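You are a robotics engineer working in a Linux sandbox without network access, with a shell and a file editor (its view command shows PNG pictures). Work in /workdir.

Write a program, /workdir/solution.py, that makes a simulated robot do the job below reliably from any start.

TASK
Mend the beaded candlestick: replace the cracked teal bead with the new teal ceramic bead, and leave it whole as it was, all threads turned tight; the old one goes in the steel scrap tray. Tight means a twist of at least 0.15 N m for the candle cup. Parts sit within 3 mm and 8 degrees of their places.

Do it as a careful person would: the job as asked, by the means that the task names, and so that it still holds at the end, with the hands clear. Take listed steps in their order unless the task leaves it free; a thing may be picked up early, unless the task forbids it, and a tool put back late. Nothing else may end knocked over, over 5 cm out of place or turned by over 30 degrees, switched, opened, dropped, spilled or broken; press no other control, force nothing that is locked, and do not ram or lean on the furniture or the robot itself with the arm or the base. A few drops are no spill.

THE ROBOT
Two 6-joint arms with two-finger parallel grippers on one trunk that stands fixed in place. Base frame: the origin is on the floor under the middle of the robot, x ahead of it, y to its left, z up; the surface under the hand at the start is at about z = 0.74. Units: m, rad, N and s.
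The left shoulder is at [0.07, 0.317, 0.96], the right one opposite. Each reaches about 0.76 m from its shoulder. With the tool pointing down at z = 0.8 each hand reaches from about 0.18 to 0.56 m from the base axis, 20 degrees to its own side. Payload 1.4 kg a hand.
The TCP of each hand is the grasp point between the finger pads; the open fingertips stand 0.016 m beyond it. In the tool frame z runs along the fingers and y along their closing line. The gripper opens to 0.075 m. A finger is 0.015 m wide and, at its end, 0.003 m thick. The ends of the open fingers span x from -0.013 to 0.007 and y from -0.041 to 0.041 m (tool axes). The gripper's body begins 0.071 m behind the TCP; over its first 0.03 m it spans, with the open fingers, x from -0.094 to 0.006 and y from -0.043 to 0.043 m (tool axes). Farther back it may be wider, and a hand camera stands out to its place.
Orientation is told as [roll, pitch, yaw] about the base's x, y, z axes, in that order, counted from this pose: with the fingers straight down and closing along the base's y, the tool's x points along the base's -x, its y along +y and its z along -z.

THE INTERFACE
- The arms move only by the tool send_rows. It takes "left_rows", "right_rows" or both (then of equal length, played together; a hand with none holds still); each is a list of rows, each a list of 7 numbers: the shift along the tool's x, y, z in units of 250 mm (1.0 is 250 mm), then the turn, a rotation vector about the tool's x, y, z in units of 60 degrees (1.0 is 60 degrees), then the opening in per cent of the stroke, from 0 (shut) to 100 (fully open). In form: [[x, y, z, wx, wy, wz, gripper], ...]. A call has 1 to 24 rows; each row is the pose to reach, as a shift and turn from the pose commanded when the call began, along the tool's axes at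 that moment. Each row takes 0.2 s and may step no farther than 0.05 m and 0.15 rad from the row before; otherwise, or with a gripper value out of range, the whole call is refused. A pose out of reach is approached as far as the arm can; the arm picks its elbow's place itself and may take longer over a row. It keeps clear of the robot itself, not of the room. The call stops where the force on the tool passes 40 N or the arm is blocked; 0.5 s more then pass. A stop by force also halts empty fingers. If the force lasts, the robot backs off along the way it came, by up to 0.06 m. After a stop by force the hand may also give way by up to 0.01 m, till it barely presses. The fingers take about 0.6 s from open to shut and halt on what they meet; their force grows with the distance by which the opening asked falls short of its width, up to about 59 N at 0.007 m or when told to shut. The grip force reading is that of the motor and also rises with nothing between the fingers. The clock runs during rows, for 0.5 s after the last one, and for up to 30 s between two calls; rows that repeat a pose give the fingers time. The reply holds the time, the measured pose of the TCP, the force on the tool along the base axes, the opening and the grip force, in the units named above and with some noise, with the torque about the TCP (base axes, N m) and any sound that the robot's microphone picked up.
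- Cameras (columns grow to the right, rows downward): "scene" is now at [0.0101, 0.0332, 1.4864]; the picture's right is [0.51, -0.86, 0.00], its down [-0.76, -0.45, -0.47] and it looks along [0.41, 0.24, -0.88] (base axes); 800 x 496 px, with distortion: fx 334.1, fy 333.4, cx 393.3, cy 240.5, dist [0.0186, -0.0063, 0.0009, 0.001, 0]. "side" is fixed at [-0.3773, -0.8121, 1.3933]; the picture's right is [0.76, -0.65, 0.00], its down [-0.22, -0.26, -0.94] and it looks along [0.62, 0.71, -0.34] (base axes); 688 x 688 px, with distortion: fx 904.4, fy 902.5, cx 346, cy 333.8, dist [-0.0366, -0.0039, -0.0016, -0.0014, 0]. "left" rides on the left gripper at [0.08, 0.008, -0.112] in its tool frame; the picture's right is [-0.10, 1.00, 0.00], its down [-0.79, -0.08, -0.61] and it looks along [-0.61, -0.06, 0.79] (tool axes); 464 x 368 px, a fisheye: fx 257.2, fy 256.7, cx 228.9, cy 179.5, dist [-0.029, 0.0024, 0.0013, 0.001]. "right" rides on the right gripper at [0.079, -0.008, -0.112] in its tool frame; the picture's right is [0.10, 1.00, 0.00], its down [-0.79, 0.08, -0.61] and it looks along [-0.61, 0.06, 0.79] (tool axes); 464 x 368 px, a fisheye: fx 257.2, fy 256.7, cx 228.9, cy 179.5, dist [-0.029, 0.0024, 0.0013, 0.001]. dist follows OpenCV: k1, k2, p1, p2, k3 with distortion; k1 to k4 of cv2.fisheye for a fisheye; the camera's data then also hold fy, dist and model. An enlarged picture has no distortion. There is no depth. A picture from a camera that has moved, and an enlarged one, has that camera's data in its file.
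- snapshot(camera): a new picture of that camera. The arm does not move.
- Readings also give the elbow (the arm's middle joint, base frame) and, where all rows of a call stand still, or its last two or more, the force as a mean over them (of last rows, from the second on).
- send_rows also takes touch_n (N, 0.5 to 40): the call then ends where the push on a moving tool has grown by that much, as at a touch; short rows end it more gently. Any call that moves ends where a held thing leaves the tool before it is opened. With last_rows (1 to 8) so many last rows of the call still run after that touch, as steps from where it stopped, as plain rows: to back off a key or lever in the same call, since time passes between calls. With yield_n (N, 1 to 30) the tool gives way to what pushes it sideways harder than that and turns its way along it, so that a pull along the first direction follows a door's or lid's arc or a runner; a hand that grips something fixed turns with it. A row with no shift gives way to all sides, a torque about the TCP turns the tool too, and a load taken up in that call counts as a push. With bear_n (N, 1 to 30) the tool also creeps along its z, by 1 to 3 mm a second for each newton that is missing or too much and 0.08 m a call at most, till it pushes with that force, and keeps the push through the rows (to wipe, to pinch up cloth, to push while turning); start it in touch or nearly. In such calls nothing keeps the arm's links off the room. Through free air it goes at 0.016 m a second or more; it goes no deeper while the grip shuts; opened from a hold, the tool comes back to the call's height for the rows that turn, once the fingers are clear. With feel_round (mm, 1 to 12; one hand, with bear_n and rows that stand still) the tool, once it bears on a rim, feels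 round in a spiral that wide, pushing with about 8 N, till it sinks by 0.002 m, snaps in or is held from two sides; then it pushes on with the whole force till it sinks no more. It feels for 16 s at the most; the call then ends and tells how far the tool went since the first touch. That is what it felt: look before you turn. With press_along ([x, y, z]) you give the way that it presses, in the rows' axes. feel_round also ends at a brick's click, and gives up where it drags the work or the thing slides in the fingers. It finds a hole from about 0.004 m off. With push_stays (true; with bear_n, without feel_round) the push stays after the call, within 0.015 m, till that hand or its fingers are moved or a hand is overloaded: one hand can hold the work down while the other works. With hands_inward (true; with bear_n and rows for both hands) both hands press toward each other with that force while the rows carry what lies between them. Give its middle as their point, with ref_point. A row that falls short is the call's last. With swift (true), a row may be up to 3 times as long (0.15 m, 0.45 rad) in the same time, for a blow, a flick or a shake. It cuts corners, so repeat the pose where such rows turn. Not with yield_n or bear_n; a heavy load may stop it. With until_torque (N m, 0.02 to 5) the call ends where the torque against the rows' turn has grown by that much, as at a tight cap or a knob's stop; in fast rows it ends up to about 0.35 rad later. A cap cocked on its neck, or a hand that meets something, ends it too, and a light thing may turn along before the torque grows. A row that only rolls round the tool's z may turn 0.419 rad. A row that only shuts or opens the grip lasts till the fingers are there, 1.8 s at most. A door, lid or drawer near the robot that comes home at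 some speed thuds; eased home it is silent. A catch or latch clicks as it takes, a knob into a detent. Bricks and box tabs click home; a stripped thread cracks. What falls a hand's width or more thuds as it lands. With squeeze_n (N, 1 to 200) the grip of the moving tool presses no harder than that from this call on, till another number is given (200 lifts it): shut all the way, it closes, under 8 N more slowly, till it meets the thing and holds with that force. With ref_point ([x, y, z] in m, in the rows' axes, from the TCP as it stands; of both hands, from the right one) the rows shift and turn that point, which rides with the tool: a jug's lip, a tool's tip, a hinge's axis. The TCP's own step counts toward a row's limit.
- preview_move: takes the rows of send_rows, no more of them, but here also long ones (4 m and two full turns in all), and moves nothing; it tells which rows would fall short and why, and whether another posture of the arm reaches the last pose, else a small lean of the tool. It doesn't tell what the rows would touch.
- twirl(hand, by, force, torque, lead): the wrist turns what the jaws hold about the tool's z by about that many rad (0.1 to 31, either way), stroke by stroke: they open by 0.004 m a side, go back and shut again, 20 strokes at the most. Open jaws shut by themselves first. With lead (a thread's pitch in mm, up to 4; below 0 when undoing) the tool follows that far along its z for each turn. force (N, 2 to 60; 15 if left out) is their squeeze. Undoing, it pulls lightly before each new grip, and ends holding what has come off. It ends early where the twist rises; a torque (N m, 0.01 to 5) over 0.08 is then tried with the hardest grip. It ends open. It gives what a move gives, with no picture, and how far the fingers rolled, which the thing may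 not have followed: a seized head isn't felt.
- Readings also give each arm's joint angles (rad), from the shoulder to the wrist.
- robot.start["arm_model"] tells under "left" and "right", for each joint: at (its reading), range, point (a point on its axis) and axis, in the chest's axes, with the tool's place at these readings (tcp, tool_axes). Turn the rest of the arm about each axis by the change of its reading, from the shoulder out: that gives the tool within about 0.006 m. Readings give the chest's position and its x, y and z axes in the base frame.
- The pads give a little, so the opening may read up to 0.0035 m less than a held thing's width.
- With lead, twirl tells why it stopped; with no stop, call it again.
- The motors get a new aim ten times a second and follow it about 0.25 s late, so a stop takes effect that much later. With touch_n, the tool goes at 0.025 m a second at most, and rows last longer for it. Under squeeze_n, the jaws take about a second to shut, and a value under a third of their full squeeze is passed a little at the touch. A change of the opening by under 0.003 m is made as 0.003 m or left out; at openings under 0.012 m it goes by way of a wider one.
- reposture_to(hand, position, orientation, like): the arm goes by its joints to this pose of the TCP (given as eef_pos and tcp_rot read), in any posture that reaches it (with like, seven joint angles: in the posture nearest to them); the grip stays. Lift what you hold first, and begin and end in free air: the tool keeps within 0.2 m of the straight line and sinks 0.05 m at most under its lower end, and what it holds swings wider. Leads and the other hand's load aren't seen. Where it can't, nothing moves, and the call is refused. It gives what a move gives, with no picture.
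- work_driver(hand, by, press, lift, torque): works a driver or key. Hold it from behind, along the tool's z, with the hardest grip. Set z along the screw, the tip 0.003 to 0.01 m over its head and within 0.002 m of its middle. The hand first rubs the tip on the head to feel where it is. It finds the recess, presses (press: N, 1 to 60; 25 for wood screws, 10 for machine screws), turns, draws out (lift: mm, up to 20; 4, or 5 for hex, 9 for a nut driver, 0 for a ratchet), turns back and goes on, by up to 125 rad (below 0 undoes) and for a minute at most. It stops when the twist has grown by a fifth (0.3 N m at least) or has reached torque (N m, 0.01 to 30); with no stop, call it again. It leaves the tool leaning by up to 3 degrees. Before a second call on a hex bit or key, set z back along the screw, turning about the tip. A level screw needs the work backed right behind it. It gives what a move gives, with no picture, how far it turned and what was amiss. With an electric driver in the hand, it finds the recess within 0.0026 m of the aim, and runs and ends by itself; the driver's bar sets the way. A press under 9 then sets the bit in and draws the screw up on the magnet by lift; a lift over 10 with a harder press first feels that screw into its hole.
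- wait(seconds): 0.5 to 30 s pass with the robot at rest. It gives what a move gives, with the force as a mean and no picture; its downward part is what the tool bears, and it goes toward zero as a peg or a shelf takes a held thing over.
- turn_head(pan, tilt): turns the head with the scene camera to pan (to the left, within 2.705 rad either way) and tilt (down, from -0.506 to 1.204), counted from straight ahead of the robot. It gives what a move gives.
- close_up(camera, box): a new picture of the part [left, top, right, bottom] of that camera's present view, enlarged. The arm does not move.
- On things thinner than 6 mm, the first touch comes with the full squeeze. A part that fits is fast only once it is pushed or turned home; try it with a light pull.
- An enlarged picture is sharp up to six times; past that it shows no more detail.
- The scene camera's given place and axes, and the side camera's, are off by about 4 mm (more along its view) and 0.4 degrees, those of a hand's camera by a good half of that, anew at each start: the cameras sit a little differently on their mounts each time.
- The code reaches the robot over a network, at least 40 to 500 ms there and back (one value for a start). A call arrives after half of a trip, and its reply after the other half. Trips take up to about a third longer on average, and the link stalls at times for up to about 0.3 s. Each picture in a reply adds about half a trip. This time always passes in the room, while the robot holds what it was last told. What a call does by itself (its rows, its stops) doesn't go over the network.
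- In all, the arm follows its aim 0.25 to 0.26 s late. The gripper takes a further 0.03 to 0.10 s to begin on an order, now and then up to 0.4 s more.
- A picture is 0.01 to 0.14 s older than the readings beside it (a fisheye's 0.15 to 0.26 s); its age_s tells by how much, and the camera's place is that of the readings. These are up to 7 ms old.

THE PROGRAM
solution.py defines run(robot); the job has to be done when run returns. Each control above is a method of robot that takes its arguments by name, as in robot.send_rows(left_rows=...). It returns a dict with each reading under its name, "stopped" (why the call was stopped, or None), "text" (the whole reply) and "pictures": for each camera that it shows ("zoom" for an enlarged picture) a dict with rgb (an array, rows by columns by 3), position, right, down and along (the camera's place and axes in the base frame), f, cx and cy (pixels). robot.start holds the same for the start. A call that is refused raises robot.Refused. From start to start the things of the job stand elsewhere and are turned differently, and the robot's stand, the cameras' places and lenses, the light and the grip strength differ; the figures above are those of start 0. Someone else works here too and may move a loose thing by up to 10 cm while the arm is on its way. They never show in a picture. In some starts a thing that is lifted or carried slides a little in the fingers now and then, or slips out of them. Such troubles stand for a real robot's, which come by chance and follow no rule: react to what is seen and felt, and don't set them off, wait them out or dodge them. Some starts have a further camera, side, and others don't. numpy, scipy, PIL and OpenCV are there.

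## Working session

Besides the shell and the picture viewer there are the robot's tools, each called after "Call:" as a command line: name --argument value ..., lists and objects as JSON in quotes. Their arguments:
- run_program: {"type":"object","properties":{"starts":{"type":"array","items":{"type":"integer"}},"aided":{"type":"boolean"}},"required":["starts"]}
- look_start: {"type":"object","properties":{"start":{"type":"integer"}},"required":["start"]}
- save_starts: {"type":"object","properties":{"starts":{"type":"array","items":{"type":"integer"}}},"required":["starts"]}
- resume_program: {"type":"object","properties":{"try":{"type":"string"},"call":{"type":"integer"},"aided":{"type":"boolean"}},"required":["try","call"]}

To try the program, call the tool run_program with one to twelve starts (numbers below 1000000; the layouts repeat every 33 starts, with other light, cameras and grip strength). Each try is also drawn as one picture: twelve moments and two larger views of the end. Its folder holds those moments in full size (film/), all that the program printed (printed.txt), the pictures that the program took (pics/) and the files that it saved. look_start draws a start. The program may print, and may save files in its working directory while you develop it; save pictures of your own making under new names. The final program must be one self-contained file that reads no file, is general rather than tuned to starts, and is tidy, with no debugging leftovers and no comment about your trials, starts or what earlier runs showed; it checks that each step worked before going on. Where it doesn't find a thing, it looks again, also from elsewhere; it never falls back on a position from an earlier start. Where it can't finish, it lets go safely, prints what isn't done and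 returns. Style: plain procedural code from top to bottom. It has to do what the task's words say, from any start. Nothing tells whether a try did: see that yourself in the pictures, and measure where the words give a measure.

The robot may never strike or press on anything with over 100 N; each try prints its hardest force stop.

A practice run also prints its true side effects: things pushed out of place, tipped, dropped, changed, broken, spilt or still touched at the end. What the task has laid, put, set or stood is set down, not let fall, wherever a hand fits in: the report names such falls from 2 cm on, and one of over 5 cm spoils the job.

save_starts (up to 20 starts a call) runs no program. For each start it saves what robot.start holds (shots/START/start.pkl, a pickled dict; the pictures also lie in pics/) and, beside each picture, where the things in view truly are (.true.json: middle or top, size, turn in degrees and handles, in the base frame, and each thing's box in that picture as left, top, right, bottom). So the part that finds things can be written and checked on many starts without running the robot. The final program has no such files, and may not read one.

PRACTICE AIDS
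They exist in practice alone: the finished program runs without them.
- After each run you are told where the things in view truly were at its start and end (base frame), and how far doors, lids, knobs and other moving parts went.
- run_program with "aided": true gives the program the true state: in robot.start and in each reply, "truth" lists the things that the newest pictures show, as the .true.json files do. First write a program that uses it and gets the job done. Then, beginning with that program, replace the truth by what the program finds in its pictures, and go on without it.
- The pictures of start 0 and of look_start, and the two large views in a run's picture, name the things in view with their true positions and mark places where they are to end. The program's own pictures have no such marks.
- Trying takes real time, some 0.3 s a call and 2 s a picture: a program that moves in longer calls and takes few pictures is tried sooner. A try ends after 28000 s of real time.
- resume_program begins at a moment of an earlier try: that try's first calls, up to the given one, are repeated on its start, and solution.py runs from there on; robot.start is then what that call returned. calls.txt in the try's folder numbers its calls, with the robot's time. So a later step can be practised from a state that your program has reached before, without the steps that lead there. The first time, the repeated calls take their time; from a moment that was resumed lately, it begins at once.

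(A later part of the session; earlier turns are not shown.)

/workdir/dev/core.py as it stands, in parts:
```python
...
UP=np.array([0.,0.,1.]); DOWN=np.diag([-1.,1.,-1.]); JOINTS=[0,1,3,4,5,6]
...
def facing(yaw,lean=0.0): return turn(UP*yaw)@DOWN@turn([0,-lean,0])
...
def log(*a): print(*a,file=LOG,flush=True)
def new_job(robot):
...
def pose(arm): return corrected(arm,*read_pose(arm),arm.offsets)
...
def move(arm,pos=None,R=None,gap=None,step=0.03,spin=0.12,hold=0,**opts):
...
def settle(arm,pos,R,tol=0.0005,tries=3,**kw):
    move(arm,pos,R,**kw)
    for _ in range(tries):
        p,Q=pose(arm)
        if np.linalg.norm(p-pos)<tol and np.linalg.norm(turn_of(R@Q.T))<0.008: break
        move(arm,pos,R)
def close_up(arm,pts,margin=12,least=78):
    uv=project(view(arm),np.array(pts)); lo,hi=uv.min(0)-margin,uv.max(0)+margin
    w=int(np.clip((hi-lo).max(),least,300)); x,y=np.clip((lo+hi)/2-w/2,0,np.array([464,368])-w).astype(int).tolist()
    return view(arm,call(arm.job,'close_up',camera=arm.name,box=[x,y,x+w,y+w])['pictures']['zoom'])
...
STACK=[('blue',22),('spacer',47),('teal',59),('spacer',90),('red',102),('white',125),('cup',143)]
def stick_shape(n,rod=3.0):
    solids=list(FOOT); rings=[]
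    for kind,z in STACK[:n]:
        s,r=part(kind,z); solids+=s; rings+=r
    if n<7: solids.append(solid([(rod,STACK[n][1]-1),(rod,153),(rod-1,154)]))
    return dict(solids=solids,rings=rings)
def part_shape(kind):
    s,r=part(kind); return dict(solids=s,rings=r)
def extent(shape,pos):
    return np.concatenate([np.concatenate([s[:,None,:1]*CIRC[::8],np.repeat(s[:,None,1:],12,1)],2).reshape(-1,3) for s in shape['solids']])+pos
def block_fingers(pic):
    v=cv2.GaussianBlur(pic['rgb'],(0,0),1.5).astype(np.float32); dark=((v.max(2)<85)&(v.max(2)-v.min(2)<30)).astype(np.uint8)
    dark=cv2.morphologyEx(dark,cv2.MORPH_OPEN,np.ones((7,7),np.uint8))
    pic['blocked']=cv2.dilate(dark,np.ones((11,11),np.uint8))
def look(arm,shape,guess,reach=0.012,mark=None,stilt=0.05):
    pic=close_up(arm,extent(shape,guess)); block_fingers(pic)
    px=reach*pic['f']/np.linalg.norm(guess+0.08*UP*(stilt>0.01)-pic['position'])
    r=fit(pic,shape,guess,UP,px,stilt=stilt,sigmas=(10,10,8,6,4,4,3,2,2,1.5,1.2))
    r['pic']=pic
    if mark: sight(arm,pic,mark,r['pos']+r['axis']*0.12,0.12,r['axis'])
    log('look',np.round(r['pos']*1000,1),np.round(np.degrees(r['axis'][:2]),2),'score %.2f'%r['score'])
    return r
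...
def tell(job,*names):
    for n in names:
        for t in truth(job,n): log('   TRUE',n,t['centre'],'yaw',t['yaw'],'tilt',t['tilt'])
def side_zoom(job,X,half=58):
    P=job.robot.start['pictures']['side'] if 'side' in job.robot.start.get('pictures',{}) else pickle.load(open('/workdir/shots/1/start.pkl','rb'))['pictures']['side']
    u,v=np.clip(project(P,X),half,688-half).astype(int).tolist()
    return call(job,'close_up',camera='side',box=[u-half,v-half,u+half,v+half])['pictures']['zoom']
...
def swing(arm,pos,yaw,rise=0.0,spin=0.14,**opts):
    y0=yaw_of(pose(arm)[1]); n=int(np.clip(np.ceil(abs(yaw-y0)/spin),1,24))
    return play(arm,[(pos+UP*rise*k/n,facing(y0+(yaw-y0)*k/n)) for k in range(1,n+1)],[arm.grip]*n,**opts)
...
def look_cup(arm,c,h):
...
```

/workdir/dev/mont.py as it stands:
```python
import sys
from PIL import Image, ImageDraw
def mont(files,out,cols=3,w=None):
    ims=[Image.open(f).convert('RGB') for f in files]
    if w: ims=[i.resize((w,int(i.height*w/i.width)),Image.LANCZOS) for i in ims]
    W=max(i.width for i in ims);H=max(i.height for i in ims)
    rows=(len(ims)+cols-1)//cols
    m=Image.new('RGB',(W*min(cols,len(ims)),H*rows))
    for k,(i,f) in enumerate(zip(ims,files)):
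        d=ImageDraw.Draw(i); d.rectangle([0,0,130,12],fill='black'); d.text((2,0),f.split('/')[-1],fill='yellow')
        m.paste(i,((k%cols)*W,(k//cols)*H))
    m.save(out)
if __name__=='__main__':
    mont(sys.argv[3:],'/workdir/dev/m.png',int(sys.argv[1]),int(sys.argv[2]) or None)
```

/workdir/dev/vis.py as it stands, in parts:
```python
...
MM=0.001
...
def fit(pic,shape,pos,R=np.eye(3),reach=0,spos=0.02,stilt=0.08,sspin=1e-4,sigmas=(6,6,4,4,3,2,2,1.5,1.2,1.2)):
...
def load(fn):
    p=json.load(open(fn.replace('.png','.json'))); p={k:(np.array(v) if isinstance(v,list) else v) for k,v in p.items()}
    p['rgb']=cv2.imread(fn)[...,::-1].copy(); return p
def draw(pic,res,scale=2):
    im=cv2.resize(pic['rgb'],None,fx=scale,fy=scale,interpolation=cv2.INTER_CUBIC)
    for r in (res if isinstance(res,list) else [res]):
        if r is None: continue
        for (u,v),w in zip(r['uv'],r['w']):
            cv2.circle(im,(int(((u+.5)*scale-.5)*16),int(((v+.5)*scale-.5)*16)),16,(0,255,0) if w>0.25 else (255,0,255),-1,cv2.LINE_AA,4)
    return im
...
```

```bash
cd /workdir; cat dev/core.py; cat dev/hdr.py; cat dev/e6.py
```

```text
import numpy as np, cv2, pickle
from types import SimpleNamespace as NS
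from scipy.spatial.transform import Rotation as Rot
from vis import *
UP=np.array([0.,0.,1.]); DOWN=np.diag([-1.,1.,-1.]); JOINTS=[0,1,3,4,5,6]
def turn(v): return cv2.Rodrigues(np.asarray(v,float))[0]
def turn_of(R): return Rot.from_matrix(R).as_rotvec()
def tool_axes(rpy): return Rot.from_euler('xyz',rpy).as_matrix()@DOWN
def facing(yaw,lean=0.0): return turn(UP*yaw)@DOWN@turn([0,-lean,0])
LOG=open('log.txt','w') if __import__('os').path.exists('.link') else __import__('sys').stdout
np.set_printoptions(suppress=True,linewidth=200,precision=4)
def log(*a): print(*a,file=LOG,flush=True)
def new_job(robot):
    job=NS(robot=robot,now=dict(robot.start),arms={},table=0.74,calls=0,trace=[])
    model=robot.start.get('arm_model') or pickle.load(open('/workdir/shots/1/start.pkl','rb'))['arm_model']
    for name in('left','right'):
        m=model[name]; chest=np.array(robot.start['chest position'])
        arm=NS(job=job,name=name,side=1 if name=='left' else -1,zero=np.array(m['at'])[JOINTS],limits=np.array(m['range'])[JOINTS],points=np.array(m['point'])[JOINTS]+chest,
               axes=np.array(m['axis'])[JOINTS],tcp=np.array(m['tcp'])+chest,R=Rot.from_matrix(np.array(m['tool_axes']).T).as_matrix(),offsets=np.zeros(6),mount=np.zeros(6),sightings=[],tips=None,grip=100.0)
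        pic=(robot.start.get('pictures') or {}).get(name)
        if pic is None or 'arm_model' not in robot.start:
            s=pickle.load(open('/workdir/shots/1/start.pkl','rb')); pic=s['pictures'][name]
        else: s=robot.start
        R=tool_axes(s[name+'_tcp_rot'])
        arm.lens={k:pic[k] for k in('f','fy','cx','cy','dist','model')}
        arm.eye=R.T@(pic['position']-s[name+'_eef_pos']); arm.eye_axes=Rot.from_matrix(R.T@cam_axes(pic).T).as_matrix()
        job.arms[name]=arm
    return job
def call(job,name,**kw):
    o=getattr(job.robot,name)(**kw); job.calls+=1
    job.now.update({k:v for k,v in o.items() if k!='pictures'})
    return o
def reading(arm,key): return np.array(arm.job.now[arm.name+'_'+key])
def joints(arm): return reading(arm,'joint angles')[JOINTS]
def chain(arm,q):
    R=np.eye(3); t=np.zeros(3); P=np.zeros((6,3)); A=np.zeros((6,3))
    for i in range(6):
        P[i]=R@arm.points[i]+t; A[i]=R@arm.axes[i]
        Q=turn(arm.axes[i]*(q[i]-arm.zero[i])); t=t+R@(arm.points[i]-Q@arm.points[i]); R=R@Q
    return R@arm.tcp+t,R@arm.R,P,A
def solve(arm,pos,R,q):
    q=np.array(q,float)
    for _ in range(40):
        p,Q,P,A=chain(arm,q); e=np.r_[pos-p,0.2*cv2.Rodrigues(R@Q.T)[0][:,0]]
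        if e@e<1e-11: break
        J=np.vstack([np.cross(A,p-P).T,0.2*A.T]); s=np.linalg.solve(J.T@J+1e-5*np.eye(6),J.T@e)
        q+=s*min(1,0.4/np.abs(s).max())
    return q,np.linalg.norm(e)
def corrected(arm,q,pos,R,offsets):
    p0,R0=chain(arm,q)[:2]; p1,R1=chain(arm,q+offsets)[:2]
    return pos+p1-p0,R1@R0.T@R
def read_pose(arm): return joints(arm),reading(arm,'eef_pos'),tool_axes(reading(arm,'tcp_rot'))
def pose(arm): return corrected(arm,*read_pose(arm),arm.offsets)
def eye_pose(arm,pos,R,mount=None):
    m=arm.mount if mount is None else mount
    return pos+R@(arm.eye+m[:3]),R@turn(m[3:])@arm.eye_axes
def view(arm,pic=None,at=None):
    p,C=eye_pose(arm,*(at or pose(arm)))
    return {**(pic or arm.lens),'position':p,'right':C[:,0],'down':C[:,1],'along':C[:,2]}
def rows_to(arm,poses,grips):
    q,err=solve(arm,*pose(arm),joints(arm)+arm.offsets); p0,R0=chain(arm,q-arm.offsets)[:2]; rows=[]
    for (p,R),g in zip(poses,grips):
        q2,err=solve(arm,p,R,q)
        if err<1e-3: q=q2
        pt,Rt=chain(arm,q)[:2]; pr,Rr=chain(arm,q-arm.offsets)[:2]
        rows.append([*map(float,R0.T@(p+pr-pt-p0)/0.25),*map(float,turn_of(R0.T@Rr@Rt.T@R)/(np.pi/3)),float(g)])
    return rows
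def state(arm):
    p,R=pose(arm); n=arm.job.now
    return '#%d t%.1f p %s z %s yaw %.1f F %s T %s gap %.4f %.1f %s'%(arm.job.calls,n['t'],np.round(p*1000,1),np.round(np.degrees(R[:2,2]),1),np.degrees(np.arctan2(-R[0,1],R[1,1])),reading(arm,'wrist_force'),reading(arm,'wrist_torque'),reading(arm,'finger_gap'),reading(arm,'finger_force'),n['stopped'] or '')
def extra(o): return [l for l in o['text'].split('\n') if not l.startswith(('left_','right_','chest','head','t:','left joints','right joints'))]
def move(arm,pos=None,R=None,gap=None,step=0.03,spin=0.12,hold=0,**opts):
    p0,R0=pose(arm); pos=p0 if pos is None else np.array(pos,float); R=R0 if R is None else R
    if gap is not None: arm.grip=float(np.clip(gap/0.075*100,0,100))
    w=turn_of(R@R0.T); n=int(max(1,np.ceil(np.linalg.norm(pos-p0)/step),np.ceil(np.linalg.norm(w)/spin)))
    path=[(p0+(pos-p0)*k/n,turn(w*k/n)@R0) for k in list(range(1,n+1))+[n]*hold]
    for i in range(0,len(path),24):
        part=path[i:i+24]
        o=call(arm.job,'send_rows',**{arm.name+'_rows':rows_to(arm,part,[arm.grip]*len(part))},**opts)
        log('  move',arm.name[0],state(arm),extra(o) or '')
        if o['stopped']: break
    return o
def settle(arm,pos,R,tol=0.0005,tries=3,**kw):
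    move(arm,pos,R,**kw)
    for _ in range(tries):
        p,Q=pose(arm)
        if np.linalg.norm(p-pos)<tol and np.linalg.norm(turn_of(R@Q.T))<0.008: break
        move(arm,pos,R)
def close_up(arm,pts,margin=12,least=78):
    uv=project(view(arm),np.array(pts)); lo,hi=uv.min(0)-margin,uv.max(0)+margin
    w=int(np.clip((hi-lo).max(),least,300)); x,y=np.clip((lo+hi)/2-w/2,0,np.array([464,368])-w).astype(int).tolist()
    return view(arm,call(arm.job,'close_up',camera=arm.name,box=[x,y,x+w,y+w])['pictures']['zoom'])
def apex(pic,guess,rad):
    K=4; u,v=np.round(guess).astype(int); g=pic['rgb'][max(v-rad,0):v+rad,max(u-rad,0):u+rad].astype(np.float32).max(2)
    g=cv2.resize(g,None,fx=K,fy=K,interpolation=cv2.INTER_CUBIC)
    lo,hi=np.percentile(g,4),np.percentile(g,60)
    n,lab,st,_=cv2.connectedComponentsWithStats((g<(lo+hi)/2).astype(np.uint8))
    ys,xs=np.nonzero(lab==1+st[1:,4].argmax()); top=ys<ys.min()+K*pic['f']*0.001/0.14
    if ys.min()<2 or hi<2*lo: return None
    return np.array([(xs[top].mean()+.5)/K-.5+max(u-rad,0),ys.min()/K-.5+max(v-rad,0)])
def finger_shape(gap):
    lines=[]
    for s in(-1,1):
        y=gap/2/MM
        for L in([(x,y,z) for x,z in((5.7,15.6),(-3,15.7),(-5.1,15),(-8,12),(-11,8.6),(-17.8,0.9))],[(6.7,y+2.95,13.8),(6.7,y+7,-9)],[(6.7,y+1.3,15.3),(6.7,y+2.3,15.2)]):
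            lines.append(np.array(L)*[MM,s*MM,MM])
    return dict(lines=lines)
def find_tips(arm):
    p,R=pose(arm); shape=finger_shape(reading(arm,'finger_gap'))
    pic=close_up(arm,np.concatenate(shape['lines'])@R.T+p,16)
    r=fit(pic,shape,p,R,0.07*pic['f'],stilt=0.003,sspin=0.003); log('tips',np.round(R.T@(r['pos']-p)*1000,2),'%.2f'%r['score'])
    if r['score']<0.5: return False
    arm.tips=cam_axes(pic)@(r['pos']-pic['position']); return True
def sight(arm,pic,mark,point,height,axis=None):
    C=cam_axes(pic); arm.sightings.append((read_pose(arm),mark,C@(point-pic['position']),height,None if axis is None else C@axis))
def calibrate(arm):
    marks=sorted({s[1] for s in arm.sightings})
    def errors(x):
        e=[x[:6]/np.radians([0.2,0.4,0.4,2,2,2]),x[6:9]/0.003,x[9:12]/0.004,[(x[12]-0.74)/0.005]]
        if arm.tips is not None:
            p,C=eye_pose(arm,np.zeros(3),np.eye(3),x[6:12]); e.append((p+C@arm.tips)/0.0003)
        for read,mark,point,height,axis in arm.sightings:
            p,C=eye_pose(arm,*corrected(arm,*read,x[:6]),x[6:12]); k=13+2*marks.index(mark)
            e.append((p+C@point-np.r_[x[k:k+2],x[12]+height])/(0.0006 if axis is not None else 0.0015))
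            if axis is not None: e.append((C@axis)[:2]/0.002)
        return np.concatenate(e)
    x=np.r_[arm.offsets,arm.mount,arm.job.table,np.zeros(2*len(marks))]
    for _ in range(3):
        e=errors(x); J=np.stack([(errors(x+1e-5*d)-e)/1e-5 for d in np.eye(len(x))],1)
        x=x-np.linalg.lstsq(J,e,rcond=None)[0]
    arm.offsets,arm.mount,arm.job.table=x[:6],x[6:12],x[12]
    log('calib',np.round(np.degrees(x[:6]),2),np.round(x[6:9]*1000,1),np.round(np.degrees(x[9:12]),2),x[12:],'rms %.2f'%errors(x).std())
    return {m:np.r_[x[13+2*i:15+2*i],x[12]] for i,m in enumerate(marks)}
BEADS=dict(blue=(19.7,25,6.4,2.2),spacer=(13.3,12,4.0,2.7),teal=(21.65,31,6.2,2.7),red=(17.6,23,6.5,2.35),white=(14.15,18,5.2,3.6))
def part(kind,z=0.0):
    if kind=='cup': return [solid(p,z) for p in([(8.9,0),(8.9,12)],[(21.8,10.5),(23.5,13)],[(14.4,10.5),(14.4,37)],[(15.5,36),(15.5,38)])],[(10.9*MM,(z+38)*MM)]
    return [solid(barrel(*BEADS[kind]),z)],[]
FOOT=[solid(p) for p in([(49.95,1.5),(49.95,8)],[(43,11.2),(39.8,13.5),(18,18.1)],[(18,18.1),(14,22)])]
STACK=[('blue',22),('spacer',47),('teal',59),('spacer',90),('red',102),('white',125),('cup',143)]
def stick_shape(n,rod=3.0):
    solids=list(FOOT); rings=[]
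    for kind,z in STACK[:n]:
        s,r=part(kind,z); solids+=s; rings+=r
    if n<7: solids.append(solid([(rod,STACK[n][1]-1),(rod,153),(rod-1,154)]))
    return dict(solids=solids,rings=rings)
def part_shape(kind):
    s,r=part(kind); return dict(solids=s,rings=r)
def extent(shape,pos):
    return np.concatenate([np.concatenate([s[:,None,:1]*CIRC[::8],np.repeat(s[:,None,1:],12,1)],2).reshape(-1,3) for s in shape['solids']])+pos
def block_fingers(pic):
    v=cv2.GaussianBlur(pic['rgb'],(0,0),1.5).astype(np.float32); dark=((v.max(2)<85)&(v.max(2)-v.min(2)<30)).astype(np.uint8)
    dark=cv2.morphologyEx(dark,cv2.MORPH_OPEN,np.ones((7,7),np.uint8))
    pic['blocked']=cv2.dilate(dark,np.ones((11,11),np.uint8))
def look(arm,shape,guess,reach=0.012,mark=None,stilt=0.05):
    pic=close_up(arm,extent(shape,guess)); block_fingers(pic)
    px=reach*pic['f']/np.linalg.norm(guess+0.08*UP*(stilt>0.01)-pic['position'])
    r=fit(pic,shape,guess,UP,px,stilt=stilt,sigmas=(10,10,8,6,4,4,3,2,2,1.5,1.2))
    r['pic']=pic
    if mark: sight(arm,pic,mark,r['pos']+r['axis']*0.12,0.12,r['axis'])
    log('look',np.round(r['pos']*1000,1),np.round(np.degrees(r['axis'][:2]),2),'score %.2f'%r['score'])
    return r
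def truth(job,name): return [t for t in job.now.get('truth',[]) if t['name']==name]
def tell(job,*names):
    for n in names:
        for t in truth(job,n): log('   TRUE',n,t['centre'],'yaw',t['yaw'],'tilt',t['tilt'])
def side_zoom(job,X,half=58):
    P=job.robot.start['pictures']['side'] if 'side' in job.robot.start.get('pictures',{}) else pickle.load(open('/workdir/shots/1/start.pkl','rb'))['pictures']['side']
    u,v=np.clip(project(P,X),half,688-half).astype(int).tolist()
    return call(job,'close_up',camera='side',box=[u-half,v-half,u+half,v+half])['pictures']['zoom']
def yaw_of(R): return np.arctan2(-R[0,1],R[1,1])
def play(arm,path,grips,**opts):
    o=call(arm.job,'send_rows',**{arm.name+'_rows':rows_to(arm,path,grips)},**opts); arm.grip=grips[-1]
    log('  play',arm.name[0],state(arm),extra(o) or ''); return o
def swing(arm,pos,yaw,rise=0.0,spin=0.14,**opts):
    y0=yaw_of(pose(arm)[1]); n=int(np.clip(np.ceil(abs(yaw-y0)/spin),1,24))
    return play(arm,[(pos+UP*rise*k/n,facing(y0+(yaw-y0)*k/n)) for k in range(1,n+1)],[arm.grip]*n,**opts)
def shape_with_cup(h):
    S=stick_shape(6); s,r=part('cup',h/MM); return dict(solids=S['solids']+s,rings=r)
def look_cup(arm,c,h):
    S=shape_with_cup(h); pic=close_up(arm,extent(S,c)); block_fingers(pic)
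    s,rg=part('cup',h/MM)
    a=fit(pic,dict(solids=stick_shape(6)['solids'],hiders=s),c,UP,0.005*pic['f']/0.25,stilt=0.01)
    b=fit(pic,part_shape('cup'),a['pos']+a['axis']*h,a['axis'],0.005*pic['f']/0.14,stilt=0.01)
    d=a['R'].T@(b['pos']-a['pos'])
    log('look_cup foot',np.round(a['pos']*1000,1),np.round(np.degrees(a['axis'][:2]),2),'%.2f'%a['score'],'cup',np.round(d*1000,2),np.round(np.degrees(b['axis'][:2]),2),'%.2f'%b['score'])
    return a,b,d[2]
import sys; sys.path.insert(0,'/workdir/dev')
from core import *
import time
def run(robot):
    job=new_job(robot); arm=job.arms['left']
    arm.offsets,arm.mount,c,az,job.table=pickle.load(open('/workdir/dev/cal.pkl','rb')); arm.grip=50
    h=0.143; A=1.5; t0=time.time(); total=0
    for k in range(30):
        swing(arm,c+UP*(h+0.031),az-A)
        a,b,h=look_cup(arm,c,h); c=b['pos']-UP*h
        move(arm,c+UP*(h+0.031),facing(az-A),gap=0,squeeze_n=30)
        swing(arm,c+UP*(h+0.031),az+A,rise=0.0005); total+=2*A
        if k>=6:
            p,R=pose(arm); move(arm,p+UP*0.003,R); a,b,h2=look_cup(arm,c,h+0.002)
            tell(job,'candlestick foot','candle cup'); log('turns %.2f real %.0f'%(total/2/np.pi,time.time()-t0))
            if h2-h>0.002: break
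            move(arm,p,R)
        move(arm,gap=0.038)
    side_zoom(job,c+UP*0.12)
    pickle.dump((arm.offsets,arm.mount,c,az,job.table),open('/workdir/dev/cal2.pkl','wb'))
```

```bash
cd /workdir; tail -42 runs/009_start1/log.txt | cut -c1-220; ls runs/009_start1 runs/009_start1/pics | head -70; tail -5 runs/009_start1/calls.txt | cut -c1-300
```

```text
  play l #63 t155.2 p [381.7 223.7 920.5] z [-0.   0.2] yaw -96.9 F [ 1.9 -0.2  0.4] T [ 0.   -0.02  0.01] gap 0.0377 0.0  
look_cup foot [381.4 222.3 740.1] [-0.02 -0.15] 0.68 cup [ -0.13  -0.2  147.31] [ 0.04 -0.18] 0.64
  move l #65 t156.8 p [381.3 222.8 919.9] z [0.4 0.1] yaw -98.2 F [-2.1  2.5  0.7] T [-0.13  0.01 -0.01] gap 0.0284 26.6  
  play l #66 t161.8 p [380.6 220.7 919.6] z [-0.2 -0.3] yaw 73.1 F [1.9 0.5 4. ] T [-0.04 -0.18 -0.03] gap 0.0284 26.8  
  move l #67 t162.5 p [380.7 220.6 920.1] z [-0.2 -0.4] yaw 73.1 F [-4.6  0.3 -5.3] T [-0.17 -0.19 -0.03] gap 0.0284 26.3  
look_cup foot [381.  221.5 739.4] [0.02 0.05] 0.66 cup [  0.1    0.2  148.07] [-0.03 -0.01] 0.66
   TRUE candlestick foot [0.382, 0.225, 0.817] yaw -5.0 tilt 0
   TRUE candle cup [0.382, 0.225, 0.907] yaw 58.0 tilt 0
turns 5.25 real 200
  move l #69 t163.6 p [380.8 220.7 920.2] z [-0.2 -0.4] yaw 73.1 F [-2.9  1.5 -4. ] T [-0.11 -0.23 -0.02] gap 0.0284 26.7  
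  move l #70 t165.0 p [380.7 220.8 920. ] z [-0.2 -0.4] yaw 72.9 F [-0.2 -0.3  0. ] T [ 0.01 -0.04  0.  ] gap 0.0383 0.0  
  play l #71 t170.0 p [381.3 222.2 918.2] z [0.2 0.2] yaw -97.1 F [2.8 0.  0.8] T [0.   0.04 0.03] gap 0.0383 0.1  
look_cup foot [381.2 222.8 740.2] [-0.04 -0.07] 0.69 cup [ -0.11  -0.18 147.82] [ 0.06 -0.1 ] 0.64
  move l #73 t171.0 p [381.5 222.6 918.9] z [ 0.3 -0.1] yaw -98.1 F [-0.5  0.8 -1. ] T [ 0.01  0.04 -0.03] gap 0.0290 28.8  
  play l #74 t176.0 p [381.3 222.8 919.4] z [-0.3  0.3] yaw 73.3 F [ 3.9 -0.5  0.1] T [-0.11 -0.16 -0.02] gap 0.0287 27.2  
  move l #75 t176.7 p [380.9 223.1 919.7] z [-0.3  0.3] yaw 73.3 F [-1.6 -0.2 -8.4] T [-0.12 -0.08 -0.06] gap 0.0287 27.8  
look_cup foot [380.9 222.1 739.9] [-0.06  0.08] 0.68 cup [  0.07   0.17 148.64] [-0.12 -0.  ] 0.68
   TRUE candlestick foot [0.382, 0.224, 0.817] yaw -4.0 tilt 0
   TRUE candle cup [0.382, 0.224, 0.908] yaw -131.0 tilt 0
turns 5.73 real 217
  move l #77 t177.8 p [380.9 222.6 919.5] z [-0.3  0.3] yaw 73.4 F [-1.4 -0.2 -7.3] T [-0.13 -0.16 -0.01] gap 0.0287 27.4  
  move l #78 t179.2 p [380.9 222.7 919.3] z [-0.4  0.4] yaw 73.3 F [-0.8 -0.5 -0.9] T [-0.01  0.02 -0.01] gap 0.0377 0.0  
  play l #79 t184.1 p [381.9 221.6 921.8] z [ 0.1 -0.3] yaw -97.2 F [ 0.5 -0.9  1.1] T [-0.03  0.    0.01] gap 0.0377 0.1  
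look_cup foot [381.3 222.7 740.2] [-0.03 -0.08] 0.68 cup [ -0.13  -0.18 148.25] [ 0.06 -0.1 ] 0.61
  move l #81 t185.2 p [381.2 221.7 921.4] z [ 0.1 -0.2] yaw -98.1 F [ 4.3 -0.8  6.9] T [-0.08  0.3   0.03] gap 0.0290 28.5  
  play l #82 t190.2 p [381.1 222.4 920.9] z [0.1 0.2] yaw 73.5 F [-0.1  0.9  4.4] T [ 0.11  0.   -0.04] gap 0.0287 28.2  
  move l #83 t190.9 p [380.4 222.7 921.9] z [-0.   0.2] yaw 73.5 F [-2.6  0.6 -0.9] T [-0.01  0.    0.  ] gap 0.0287 28.7  
look_cup foot [380.6 221.9 739.5] [0.04 0.05] 0.68 cup [ -0.31   0.33 149.33] [-0.03  0.01] 0.67
   TRUE candlestick foot [0.382, 0.224, 0.817] yaw -4.0 tilt 0
   TRUE candle cup [0.382, 0.225, 0.908] yaw 39.0 tilt 0
turns 6.21 real 234
  move l #85 t192.0 p [381.2 222.3 921.2] z [-0.1  0.2] yaw 73.5 F [-3.1  0.3  0.7] T [ 0.07 -0.06 -0.03] gap 0.0287 28.3  
  move l #86 t192.9 p [381.3 221.6 921.4] z [-0.1  0.2] yaw 73.4 F [-2.3 -0.1 -1.1] T [-0.02  0.01  0.03] gap 0.0377 0.0  
  play l #87 t197.9 p [381.2 223.9 918.7] z [0.1 0.1] yaw -97.5 F [2.3 0.4 2. ] T [-0.01 -0.02  0.03] gap 0.0377 0.1  
look_cup foot [381.5 222.1 740.2] [-0.15 -0.01] 0.67 cup [ -0.13  -0.19 148.66] [-0.11 -0.03] 0.63
  move l #89 t199.5 p [381.1 221.8 919.5] z [0.2 0.1] yaw -98.2 F [-2.   3.   0.1] T [-0.08 -0.11  0.01] gap 0.0290 28.5  
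  play l #90 t204.5 p [382.9 222.8 919.4] z [0.5 0.6] yaw 73.0 F [-0.8  1.3  0.3] T [-0.15 -0.12 -0.09] gap 0.0284 29.6  
  move l #91 t205.2 p [381.9 222.4 922.8] z [0.2 0.4] yaw 73.4 F [ 0.1 -0.3 -1.6] T [ 0.05 -0.06 -0.01] gap 0.0284 29.7  
look_cup foot [381.6 220.4 740. ] [0.1  0.15] 0.68 cup [ -0.48  -0.12 152.13] [0.1  0.08] 0.67
   TRUE candlestick foot [0.384, 0.223, 0.817] yaw 148.0 tilt 0
   TRUE candle cup [0.383, 0.223, 0.911] yaw 179.0 tilt 0
turns 6.68 real 259
runs/009_start1:
calls.txt
film
film.png
log.txt
pics
printed.txt
solution.py

runs/009_start1/pics:
019_zoom.json
019_zoom.png
022_zoom.json
022_zoom.png
029_zoom.json
029_zoom.png
036_zoom.json
036_zoom.png
043_zoom.json
043_zoom.png
050_zoom.json
050_zoom.png
057_zoom.json
057_zoom.png
064_zoom.json
064_zoom.png
069_zoom.json
069_zoom.png
074_zoom.json
074_zoom.png
079_zoom.json
079_zoom.png
084_zoom.json
084_zoom.png
089_zoom.json
089_zoom.png
094_zoom.json
094_zoom.png
098_zoom.json
098_zoom.png
103_zoom.json
103_zoom.png
108_zoom.json
108_zoom.png
113_zoom.json
113_zoom.png
118_zoom.json
118_zoom.png
122_zoom.json
122_zoom.png
127_zoom.json
127_zoom.png
131_zoom.json
131_zoom.png
136_zoom.json
136_zoom.png
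137_zoom.json
137_zoom.png
105 199.5 s send_rows
106 204.5 s send_rows
107 205.2 s send_rows
108 205.3 s close_up
109 205.6 s close_up
```

```bash
cd /workdir; python3 dev/mont.py 3 464 runs/009_start1/pics/131_zoom.png runs/009_start1/pics/136_zoom.png runs/009_start1/pics/137_zoom.png; sed -n 95,109p runs/009_start1/calls.txt; cat runs/009_start1/printed.txt | tail
```

```text
95 184.1 s send_rows
96 184.2 s close_up
97 185.2 s send_rows
98 190.2 s send_rows
99 190.9 s send_rows
100 191.0 s close_up
101 192.0 s send_rows
102 192.9 s send_rows
103 197.9 s send_rows
104 198.0 s close_up
105 199.5 s send_rows
106 204.5 s send_rows
107 205.2 s send_rows
108 205.3 s close_up
109 205.6 s close_up
```

View /workdir/dev/m.png

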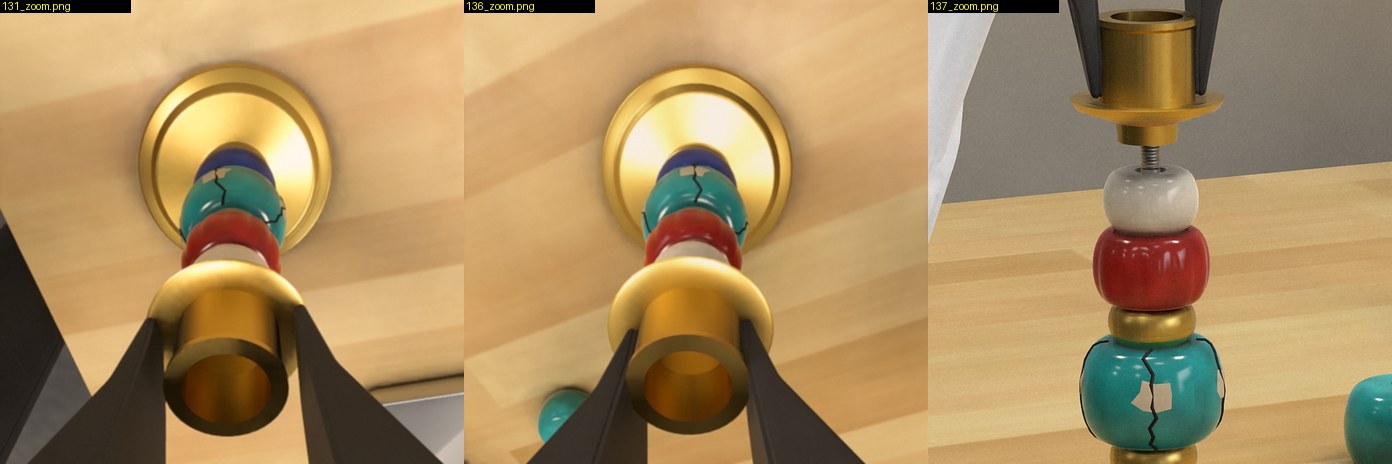

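```bash
cd /workdir/dev; cat > e7.py <<'EOF'
def run(robot):
    job=new_job(robot); arm=job.arms['left']
    arm.offsets,arm.mount,c,az,job.table=pickle.load(open('/workdir/dev/cal2.pkl','rb')); arm.grip=50
    h=0.1487; A=1.5
    a,b,h=look_cup(arm,c,h); c=b['pos']-UP*h
    tell(job,'candlestick foot','candle cup')
    move(arm,c+UP*(h+0.031),facing(az-A),gap=0,squeeze_n=30)
    for k in range(1,9):
        swing(arm,c+UP*(h+0.031),az-A+0.35*k)
        a,b,h2=look_cup(arm,c,h); tell(job,'candlestick foot','candle cup')
    p,R=pose(arm)
    for dz in (0.003,0.006,0.012,0.03):
        move(arm,p+UP*dz,R); side_zoom(job,c+UP*0.15,58); tell(job,'candlestick foot','candle cup')
EOF
cat hdr.py e7.py > ../solution.py
```

```text
(no output)
```

Call:
resume_program --try "009_start1" --call 103 --aided true

```text
start 1: the program ran to its end; ended at 215 s after 26 calls; force stops 0; side effects: w stick cup is still touched; picture: runs/010_start1/film.png
truly, at the start (base frame, m): candlestick foot middle [0.382, 0.231, 0.817], turned -13.0 degrees; blue ceramic bead middle [0.382, 0.231, 0.774], turned -13.0 degrees; brass spacer middle [0.382, 0.231, 0.793], turned -13.0 degrees; teal ceramic bead middle [0.53, 0.34, 0.755], turned -110.0 degrees; brass spacer middle [0.382, 0.231, 0.836], turned -13.0 degrees; red melon bead middle [0.382, 0.231, 0.853], turned -13.0 degrees; white ceramic bead middle [0.382, 0.231, 0.874], turned -13.0 degrees; candle cup middle [0.382, 0.231, 0.902], turned -13.0 degrees; cracked teal bead middle [0.382, 0.231, 0.814], turned -13.0 degrees; w scrap tray top [0.49, 0.0, 0.744], turned -90.0 degrees; steel scrap tray middle [0.49, 0.0, 0.75], turned -90.0 degrees
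truly, at the end (base frame, m): candlestick foot middle [0.382, 0.223, 0.817], turned -3.0 degrees; blue ceramic bead middle [0.382, 0.223, 0.774], turned -2.0 degrees; brass spacer middle [0.382, 0.223, 0.793], turned -2.0 degrees; teal ceramic bead middle [0.53, 0.34, 0.755], turned -110.0 degrees; brass spacer middle [0.382, 0.223, 0.836], turned -2.0 degrees; red melon bead middle [0.382, 0.223, 0.853], turned -2.0 degrees; white ceramic bead middle [0.382, 0.223, 0.874], turned -2.0 degrees; candle cup middle [0.382, 0.223, 0.937], turned 170.0 degrees; cracked teal bead middle [0.382, 0.223, 0.814], turned -2.0 degrees; w scrap tray top [0.49, 0.0, 0.744], turned -90.0 degrees; steel scrap tray middle [0.49, 0.0, 0.75], turned -90.0 degrees; leaflet middle [0.759, 0.291, 0.873], turned -73.0 degrees
```

```bash
cd /workdir; R=$(ls -d runs/*|tail -1); cut -c1-200 $R/log.txt; python3 dev/mont.py 4 380 $(ls $R/pics/*zoom.png | tail -4)
```

```text
look_cup foot [381.7 221.9 740.1] [-0.14  0.02] 0.68 cup [ -0.12  -0.12 148.73] [-0.1   0.01] 0.65
   TRUE candlestick foot [0.382, 0.224, 0.817] yaw -4.0 tilt 0
   TRUE candle cup [0.382, 0.224, 0.908] yaw 19.0 tilt 0
  move l #2 t199.6 p [381.  222.  919.7] z [0.1 0.1] yaw -98.2 F [-1.9  1.2 -0.6] T [-0.04 -0.11  0.03] gap 0.0290 28.8  
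  play l #3 t200.8 p [381.1 220.5 919.5] z [-0.1 -0.2] yaw -79.1 F [-3.6  2.4 -0.7] T [ 0.02 -0.06 -0.18] gap 0.0284 25.7  
look_cup foot [380.7 222.5 740. ] [ 0.06 -0.03] 0.71 cup [ -0.19  -0.2  148.77] [0.14 0.02] 0.62
   TRUE candlestick foot [0.382, 0.223, 0.817] yaw -3.0 tilt 0
   TRUE candle cup [0.382, 0.223, 0.908] yaw 28.0 tilt 0
  play l #5 t202.2 p [381.9 221.  920.7] z [ 0.2 -0.3] yaw -57.2 F [ 1.3 -2.  -0.4] T [ 0.02  0.   -0.02] gap 0.0284 25.9  
look_cup foot [380.7 223.1 739.7] [-0.05 -0.05] 0.73 cup [  0.27  -0.29 150.44] [-0.15  0.02] 0.58
   TRUE candlestick foot [0.382, 0.223, 0.817] yaw -3.0 tilt 0
   TRUE candle cup [0.382, 0.223, 0.909] yaw 50.0 tilt 0
  play l #7 t203.7 p [381.6 221.7 919.7] z [0.2 0.2] yaw -37.6 F [-4.5  0.2 -0.2] T [-0.04  0.   -0.03] gap 0.0284 25.1  
look_cup foot [380.  224.2 739.8] [ 0.14 -0.32] 0.72 cup [ -0.31  -0.28 149.33] [-0.02 -0.3 ] 0.70
   TRUE candlestick foot [0.382, 0.223, 0.817] yaw -3.0 tilt 0
   TRUE candle cup [0.382, 0.223, 0.908] yaw 70.0 tilt 0
  play l #9 t205.1 p [381.6 221.8 919.2] z [0.2 0.1] yaw -18.1 F [ 3.1 -0.3  2.4] T [-0.06 -0.01 -0.07] gap 0.0284 25.4  
look_cup foot [380.4 223.  739.7] [-0.09 -0.13] 0.69 cup [ -0.35  -0.08 148.96] [-0.11 -0.15] 0.70
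   TRUE candlestick foot [0.382, 0.223, 0.817] yaw -3.0 tilt 0
   TRUE candle cup [0.382, 0.223, 0.908] yaw 89.0 tilt 0
  play l #11 t206.6 p [381.6 222.  919.3] z [-0.1 -0.1] yaw 2.1 F [ 3.   0.2 -0.6] T [-0.02  0.05  0.  ] gap 0.0284 25.3  
look_cup foot [379.7 222.1 739.5] [ 0.04 -0.06] 0.68 cup [ -0.23   0.01 149.16] [ 0.06 -0.04] 0.68
   TRUE candlestick foot [0.382, 0.223, 0.817] yaw -3.0 tilt 0
   TRUE candle cup [0.382, 0.223, 0.908] yaw 109.0 tilt 0
  play l #13 t208.0 p [381.3 222.9 920.8] z [-0.   0.2] yaw 22.5 F [ 4.6 -1.   0.1] T [ 0.03 -0.05 -0.04] gap 0.0284 25.3  
look_cup foot [379.  221.8 740.2] [0.2  0.11] 0.68 cup [ -0.25   0.05 150.13] [ 0.2  -0.02] 0.66
   TRUE candlestick foot [0.382, 0.223, 0.817] yaw -3.0 tilt 0
   TRUE candle cup [0.382, 0.223, 0.909] yaw 130.0 tilt 0
  play l #15 t209.4 p [381.6 222.5 919.5] z [-0.   0.2] yaw 42.5 F [ 3.7  0.  -0.7] T [ 0.07  0.   -0.04] gap 0.0284 25.1  
look_cup foot [380.3 221.1 739.6] [-0.04  0.15] 0.69 cup [ -0.19  -0.45 149.53] [0.07 0.02] 0.60
   TRUE candlestick foot [0.382, 0.223, 0.817] yaw -3.0 tilt 0
   TRUE candle cup [0.382, 0.223, 0.908] yaw 150.0 tilt 1
  play l #17 t211.0 p [381.3 222.8 919.4] z [0.1 0.2] yaw 62.3 F [2.4 0.2 1.2] T [-0.01 -0.01 -0.02] gap 0.0284 25.1  
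look_cup foot [380.6 221.1 739.4] [0.06 0.09] 0.68 cup [ -0.34   0.   149.09] [ 0.11 -0.07] 0.68
   TRUE candlestick foot [0.382, 0.223, 0.817] yaw -3.0 tilt 0
   TRUE candle cup [0.382, 0.223, 0.908] yaw 170.0 tilt 0
  move l #19 t212.1 p [380.5 222.  921.8] z [0.1 0.2] yaw 62.4 F [ 0.1  0.5 -1.7] T [0.04 0.   0.  ] gap 0.0284 25.1  
   TRUE candlestick foot [0.382, 0.223, 0.817] yaw -3.0 tilt 0
   TRUE candle cup [0.381, 0.223, 0.91] yaw 170.0 tilt 0
  move l #21 t212.9 p [380.2 223.3 925.8] z [-0.1  0.2] yaw 62.5 F [-0.4 -0.7 -2.9] T [ 0.03 -0.03  0.07] gap 0.0284 25.2  
   TRUE candlestick foot [0.382, 0.223, 0.817] yaw -3.0 tilt 0
   TRUE candle cup [0.381, 0.223, 0.914] yaw 170.0 tilt 0
  move l #23 t213.7 p [381.4 222.5 931.6] z [0.  0.2] yaw 62.5 F [-1.3  0.2 -2. ] T [ 0.05 -0.03  0.  ] gap 0.0284 25.3  
   TRUE candlestick foot [0.382, 0.223, 0.817] yaw -3.0 tilt 0
   TRUE candle cup [0.382, 0.223, 0.92] yaw 170.0 tilt 0
  move l #25 t214.6 p [381.1 223.3 948.6] z [0.1 0.2] yaw 62.1 F [-1.   0.5 -2.7] T [ 0.   -0.03  0.  ] gap 0.0284 25.3  
   TRUE candlestick foot [0.382, 0.223, 0.817] yaw -3.0 tilt 0
   TRUE candle cup [0.382, 0.223, 0.937] yaw 170.0 tilt 0
```

View /workdir/dev/m.png

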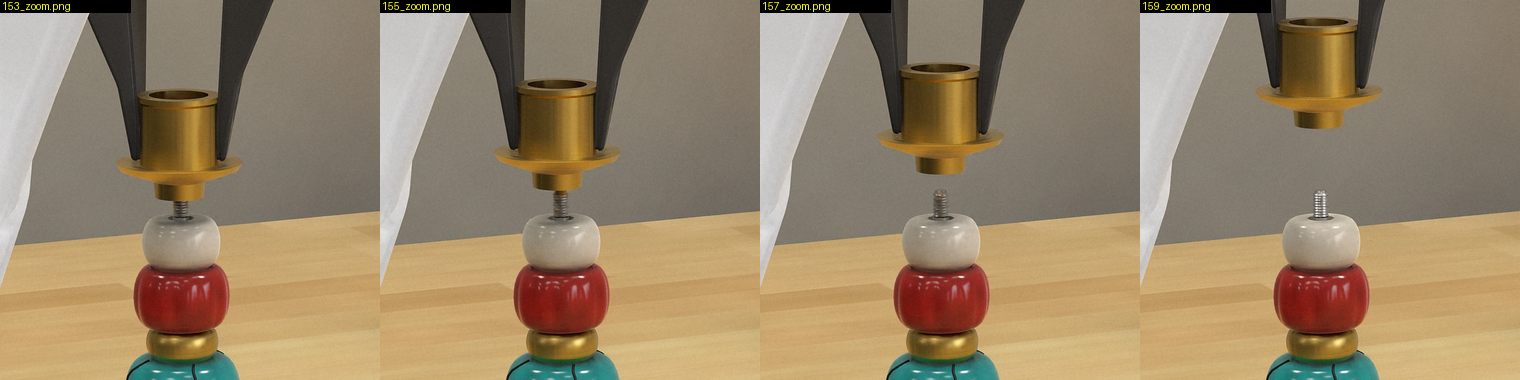

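```bash
cd /workdir; ls -la --time-style=full-iso runs/005_start*/ runs/009_start1 runs/010_start1 | cut -c30-120; tail -1 runs/005_start*/calls.txt; ls runs/00[34678]*/pics | grep -c png; cat runs/006_start22/calls.txt | head -30
```

```text
 4096 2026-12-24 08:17:22.704589996 +0000 .
 4096 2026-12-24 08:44:56.048669036 +0000 ..
 2600 1970-01-01 00:00:00.000000000 +0000 calls.txt
49867 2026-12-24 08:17:15.960589673 +0000 data.pkl
 4096 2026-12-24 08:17:22.688589995 +0000 film
18336 1970-01-01 00:00:00.000000000 +0000 film.png
 4096 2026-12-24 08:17:15.923023429 +0000 pics
 5070 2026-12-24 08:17:15.928589672 +0000 printed.txt
 1284 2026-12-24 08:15:26.205365997 +0000 solution.py



 4096 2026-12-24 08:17:05.148589156 +0000 .
 4096 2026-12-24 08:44:56.048669036 +0000 ..
 2230 1970-01-01 00:00:00.000000000 +0000 calls.txt
15251 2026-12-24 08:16:58.980588862 +0000 data.pkl
 4096 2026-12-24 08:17:05.135034584 +0000 film
65383 1970-01-01 00:00:00.000000000 +0000 film.png
 4096 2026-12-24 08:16:58.896370597 +0000 pics
 4993 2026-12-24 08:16:58.900588858 +0000 printed.txt
 1284 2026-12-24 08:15:25.146042269 +0000 solution.py



 4096 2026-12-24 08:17:14.784589617 +0000 .
 4096 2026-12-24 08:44:56.048669036 +0000 ..
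 2381 1970-01-01 00:00:00.000000000 +0000 calls.txt
39681 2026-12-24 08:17:08.176589301 +0000 data.pkl
 4096 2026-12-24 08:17:14.768589616 +0000 film
60653 1970-01-01 00:00:00.000000000 +0000 film.png
 4096 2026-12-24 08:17:08.143722207 +0000 pics
 5045 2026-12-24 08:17:08.148589300 +0000 printed.txt
 1284 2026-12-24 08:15:23.422732451 +0000 solution.py



4096 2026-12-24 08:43:12.284664075 +0000 .
4096 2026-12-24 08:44:56.048669036 +0000 ..
2205 1970-01-01 00:00:00.000000000 +0000 calls.txt
4096 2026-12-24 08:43:12.268664075 +0000 film
8985 1970-01-01 00:00:00.000000000 +0000 film.png
1853 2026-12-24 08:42:45.320662786 +0000 log.txt
4096 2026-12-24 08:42:46.678797029 +0000 pics
   0 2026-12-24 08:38:16.574911844 +0000 printed.txt
 943 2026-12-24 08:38:16.238922723 +0000 solution.py



4096 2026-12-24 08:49:28.112682042 +0000 .
4096 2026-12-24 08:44:56.048669036 +0000 ..
2635 1970-01-01 00:00:00.000000000 +0000 calls.txt
4096 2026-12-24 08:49:28.104682042 +0000 film
8688 1970-01-01 00:00:00.000000000 +0000 film.png
4040 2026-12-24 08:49:12.676681304 +0000 log.txt
4096 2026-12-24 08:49:12.663546861 +0000 pics
   0 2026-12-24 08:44:56.398293856 +0000 printed.txt
 705 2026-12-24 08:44:56.055214195 +0000 solution.py
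80
1 2.6 s send_rows
2 4.0 s send_rows
3 4.1 s close_up
4 5.8 s send_rows
5 5.9 s close_up
6 7.5 s send_rows
7 7.6 s close_up
8 9.6 s send_rows
9 11.9 s send_rows
10 14.7 s send_rows
11 14.8 s close_up
12 16.6 s send_rows
13 16.7 s close_up
14 18.2 s send_rows
15 22.0 s send_rows
16 22.1 s close_up
17 23.1 s send_rows
18 23.2 s close_uptail: option used in invalid context -- 1
```

```bash
cd /workdir/dev; cat >> core.py <<'EOF'
HEIGHT=dict(blue=.025,spacer=.012,teal=.031,red=.023,white=.018,cup=.038); WIDTH=dict(blue=.0394,spacer=.0266,teal=.0433,red=.0352,white=.0283,cup=.029)
GRIP=dict(spacer=.0175,teal=.0275,red=.019,white=.018,cup=.031)
def pics_out(name,pic,res):
    cv2.imwrite(name+'.png',draw(pic,res,1)[...,::-1])
def look_held(arm,kind,rel,c=None,n=None,name=None):
    p,R=pose(arm); g=p+R@rel; S=part_shape(kind); pts=extent(S,g)
    if c is not None: T=stick_shape(n); pts=np.r_[pts,extent(T,c)]
    pic=close_up(arm,pts); block_fingers(pic)
    b=fit(pic,S,g,UP,0.004*pic['f']/0.14,spos=0.003,stilt=0.02); a=None
    log('held',kind,np.round(R.T@(b['pos']-p)*1000,2),np.round(np.degrees(b['axis'][:2]),2),'%.2f'%b['score'])
    if c is not None:
        T['hiders']=[s+[0,b['pos'][2]-c[2]] for s in S['solids']] if np.linalg.norm((b['pos']-c)[:2])<0.004 else []
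        a=fit(pic,T,c,UP,0.005*pic['f']/0.25,stilt=0.003)
        log('   stick',np.round(a['pos']*1000,1),np.round(np.degrees(a['axis'][:2]),2),'%.2f'%a['score'],'held-stick',np.round(a['R'].T@(b['pos']-a['pos'])*1000,2))
    if name: pics_out(name,pic,[a,b])
    return b,a
EOF
cat > e8.py <<'EOF'
def run(robot):
    job=new_job(robot); arm=job.arms['left']
    arm.offsets,arm.mount,c,az,job.table=pickle.load(open('/workdir/dev/cal2.pkl','rb')); arm.grip=0
    c=np.array([.381,.2225,job.table]); T=job.table
    move(arm,c+UP*0.22,facing(-0.63)); side_zoom(job,c+UP*0.26,70)
    spots=dict(cup=(.30,.42),white=(.36,.40),red=(.42,.38),spacer=(.27,.11),teal=(.36,.08))
    n=7
    for kind in('cup','white','red','spacer','teal'):
        n-=1; z=STACK[n][1]*MM; R=facing(az)
        if kind!='cup':
            move(arm,c+UP*0.20,R,gap=WIDTH[kind]+0.016)
            r=look(arm,stick_shape(n+1),c,stilt=0.003); pics_out('l_'+kind,r['pic'],r); c=r['pos']
            settle(arm,c+UP*(z+GRIP[kind]),R,tol=0.001,tries=2)
            r=look(arm,stick_shape(n+1),c,stilt=0.003); c=r['pos']
            settle(arm,c+UP*(z+GRIP[kind]),R,tol=0.001,tries=1)
            side_zoom(job,c+UP*(z+0.04),58)
            move(arm,gap=0,squeeze_n=20)
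            move(arm,c+UP*(0.175+GRIP[kind]),R,step=0.012)
            b,a=look_held(arm,kind,np.array([0,0,GRIP[kind]]),c,n,'h_'+kind)
            tell(job,'candlestick foot')
        s=np.r_[spots[kind],T]; R=facing(np.arctan2(s[1]-.3,s[0]-.06))
        move(arm,s+UP*(0.175+GRIP[kind]),R)
        move(arm,s+UP*(0.012+GRIP[kind]),R)
        move(arm,s+UP*(-0.001+GRIP[kind]),R,step=0.005)
        move(arm,gap=WIDTH[kind]+0.012)
        move(arm,s+UP*0.06,R)
        r=look(arm,part_shape(kind),s,stilt=0.003); pics_out('p_'+kind,r['pic'],r)
        move(arm,s+UP*0.2,R)
    move(arm,c+UP*0.20,facing(az))
    r=look(arm,stick_shape(2),c,stilt=0.003); pics_out('l_rod',r['pic'],r)
    side_zoom(job,c+UP*0.10,58)
EOF
cat hdr.py e8.py > ../solution.py
```

```text
(no output)
```

Call:
resume_program --try "010_start1" --call 129 --aided true

```text
start 1: the program ran to its end; ended at 312 s after 84 calls; force stops 0; side effects: none; picture: runs/011_start1/film.png
truly, at the start (base frame, m): candlestick foot middle [0.382, 0.231, 0.817], turned -13.0 degrees; blue ceramic bead middle [0.382, 0.231, 0.774], turned -13.0 degrees; brass spacer middle [0.382, 0.231, 0.793], turned -13.0 degrees; teal ceramic bead middle [0.53, 0.34, 0.755], turned -110.0 degrees; brass spacer middle [0.382, 0.231, 0.836], turned -13.0 degrees; red melon bead middle [0.382, 0.231, 0.853], turned -13.0 degrees; white ceramic bead middle [0.382, 0.231, 0.874], turned -13.0 degrees; candle cup middle [0.382, 0.231, 0.902], turned -13.0 degrees; cracked teal bead middle [0.382, 0.231, 0.814], turned -13.0 degrees; w scrap tray top [0.49, 0.0, 0.744], turned -90.0 degrees; steel scrap tray middle [0.49, 0.0, 0.75], turned -90.0 degrees
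truly, at the end (base frame, m): candlestick foot middle [0.381, 0.223, 0.817], turned -2.0 degrees; blue ceramic bead middle [0.381, 0.223, 0.774], turned -2.0 degrees; brass spacer middle [0.381, 0.223, 0.793], turned -2.0 degrees; teal ceramic bead middle [0.53, 0.34, 0.755], turned -110.0 degrees; brass spacer middle [0.274, 0.113, 0.746], turned -33.0 degrees; red melon bead middle [0.422, 0.381, 0.751], turned 23.0 degrees; white ceramic bead middle [0.361, 0.4, 0.749], turned 29.0 degrees; candle cup middle [0.301, 0.418, 0.759], turned 134.0 degrees; cracked teal bead middle [0.363, 0.083, 0.755], turned -25.0 degrees; w scrap tray top [0.49, 0.0, 0.744], turned -90.0 degrees; steel scrap tray middle [0.49, 0.0, 0.75], turned -90.0 degrees; leaflet middle [0.759, 0.291, 0.873], turned -73.0 degrees
```

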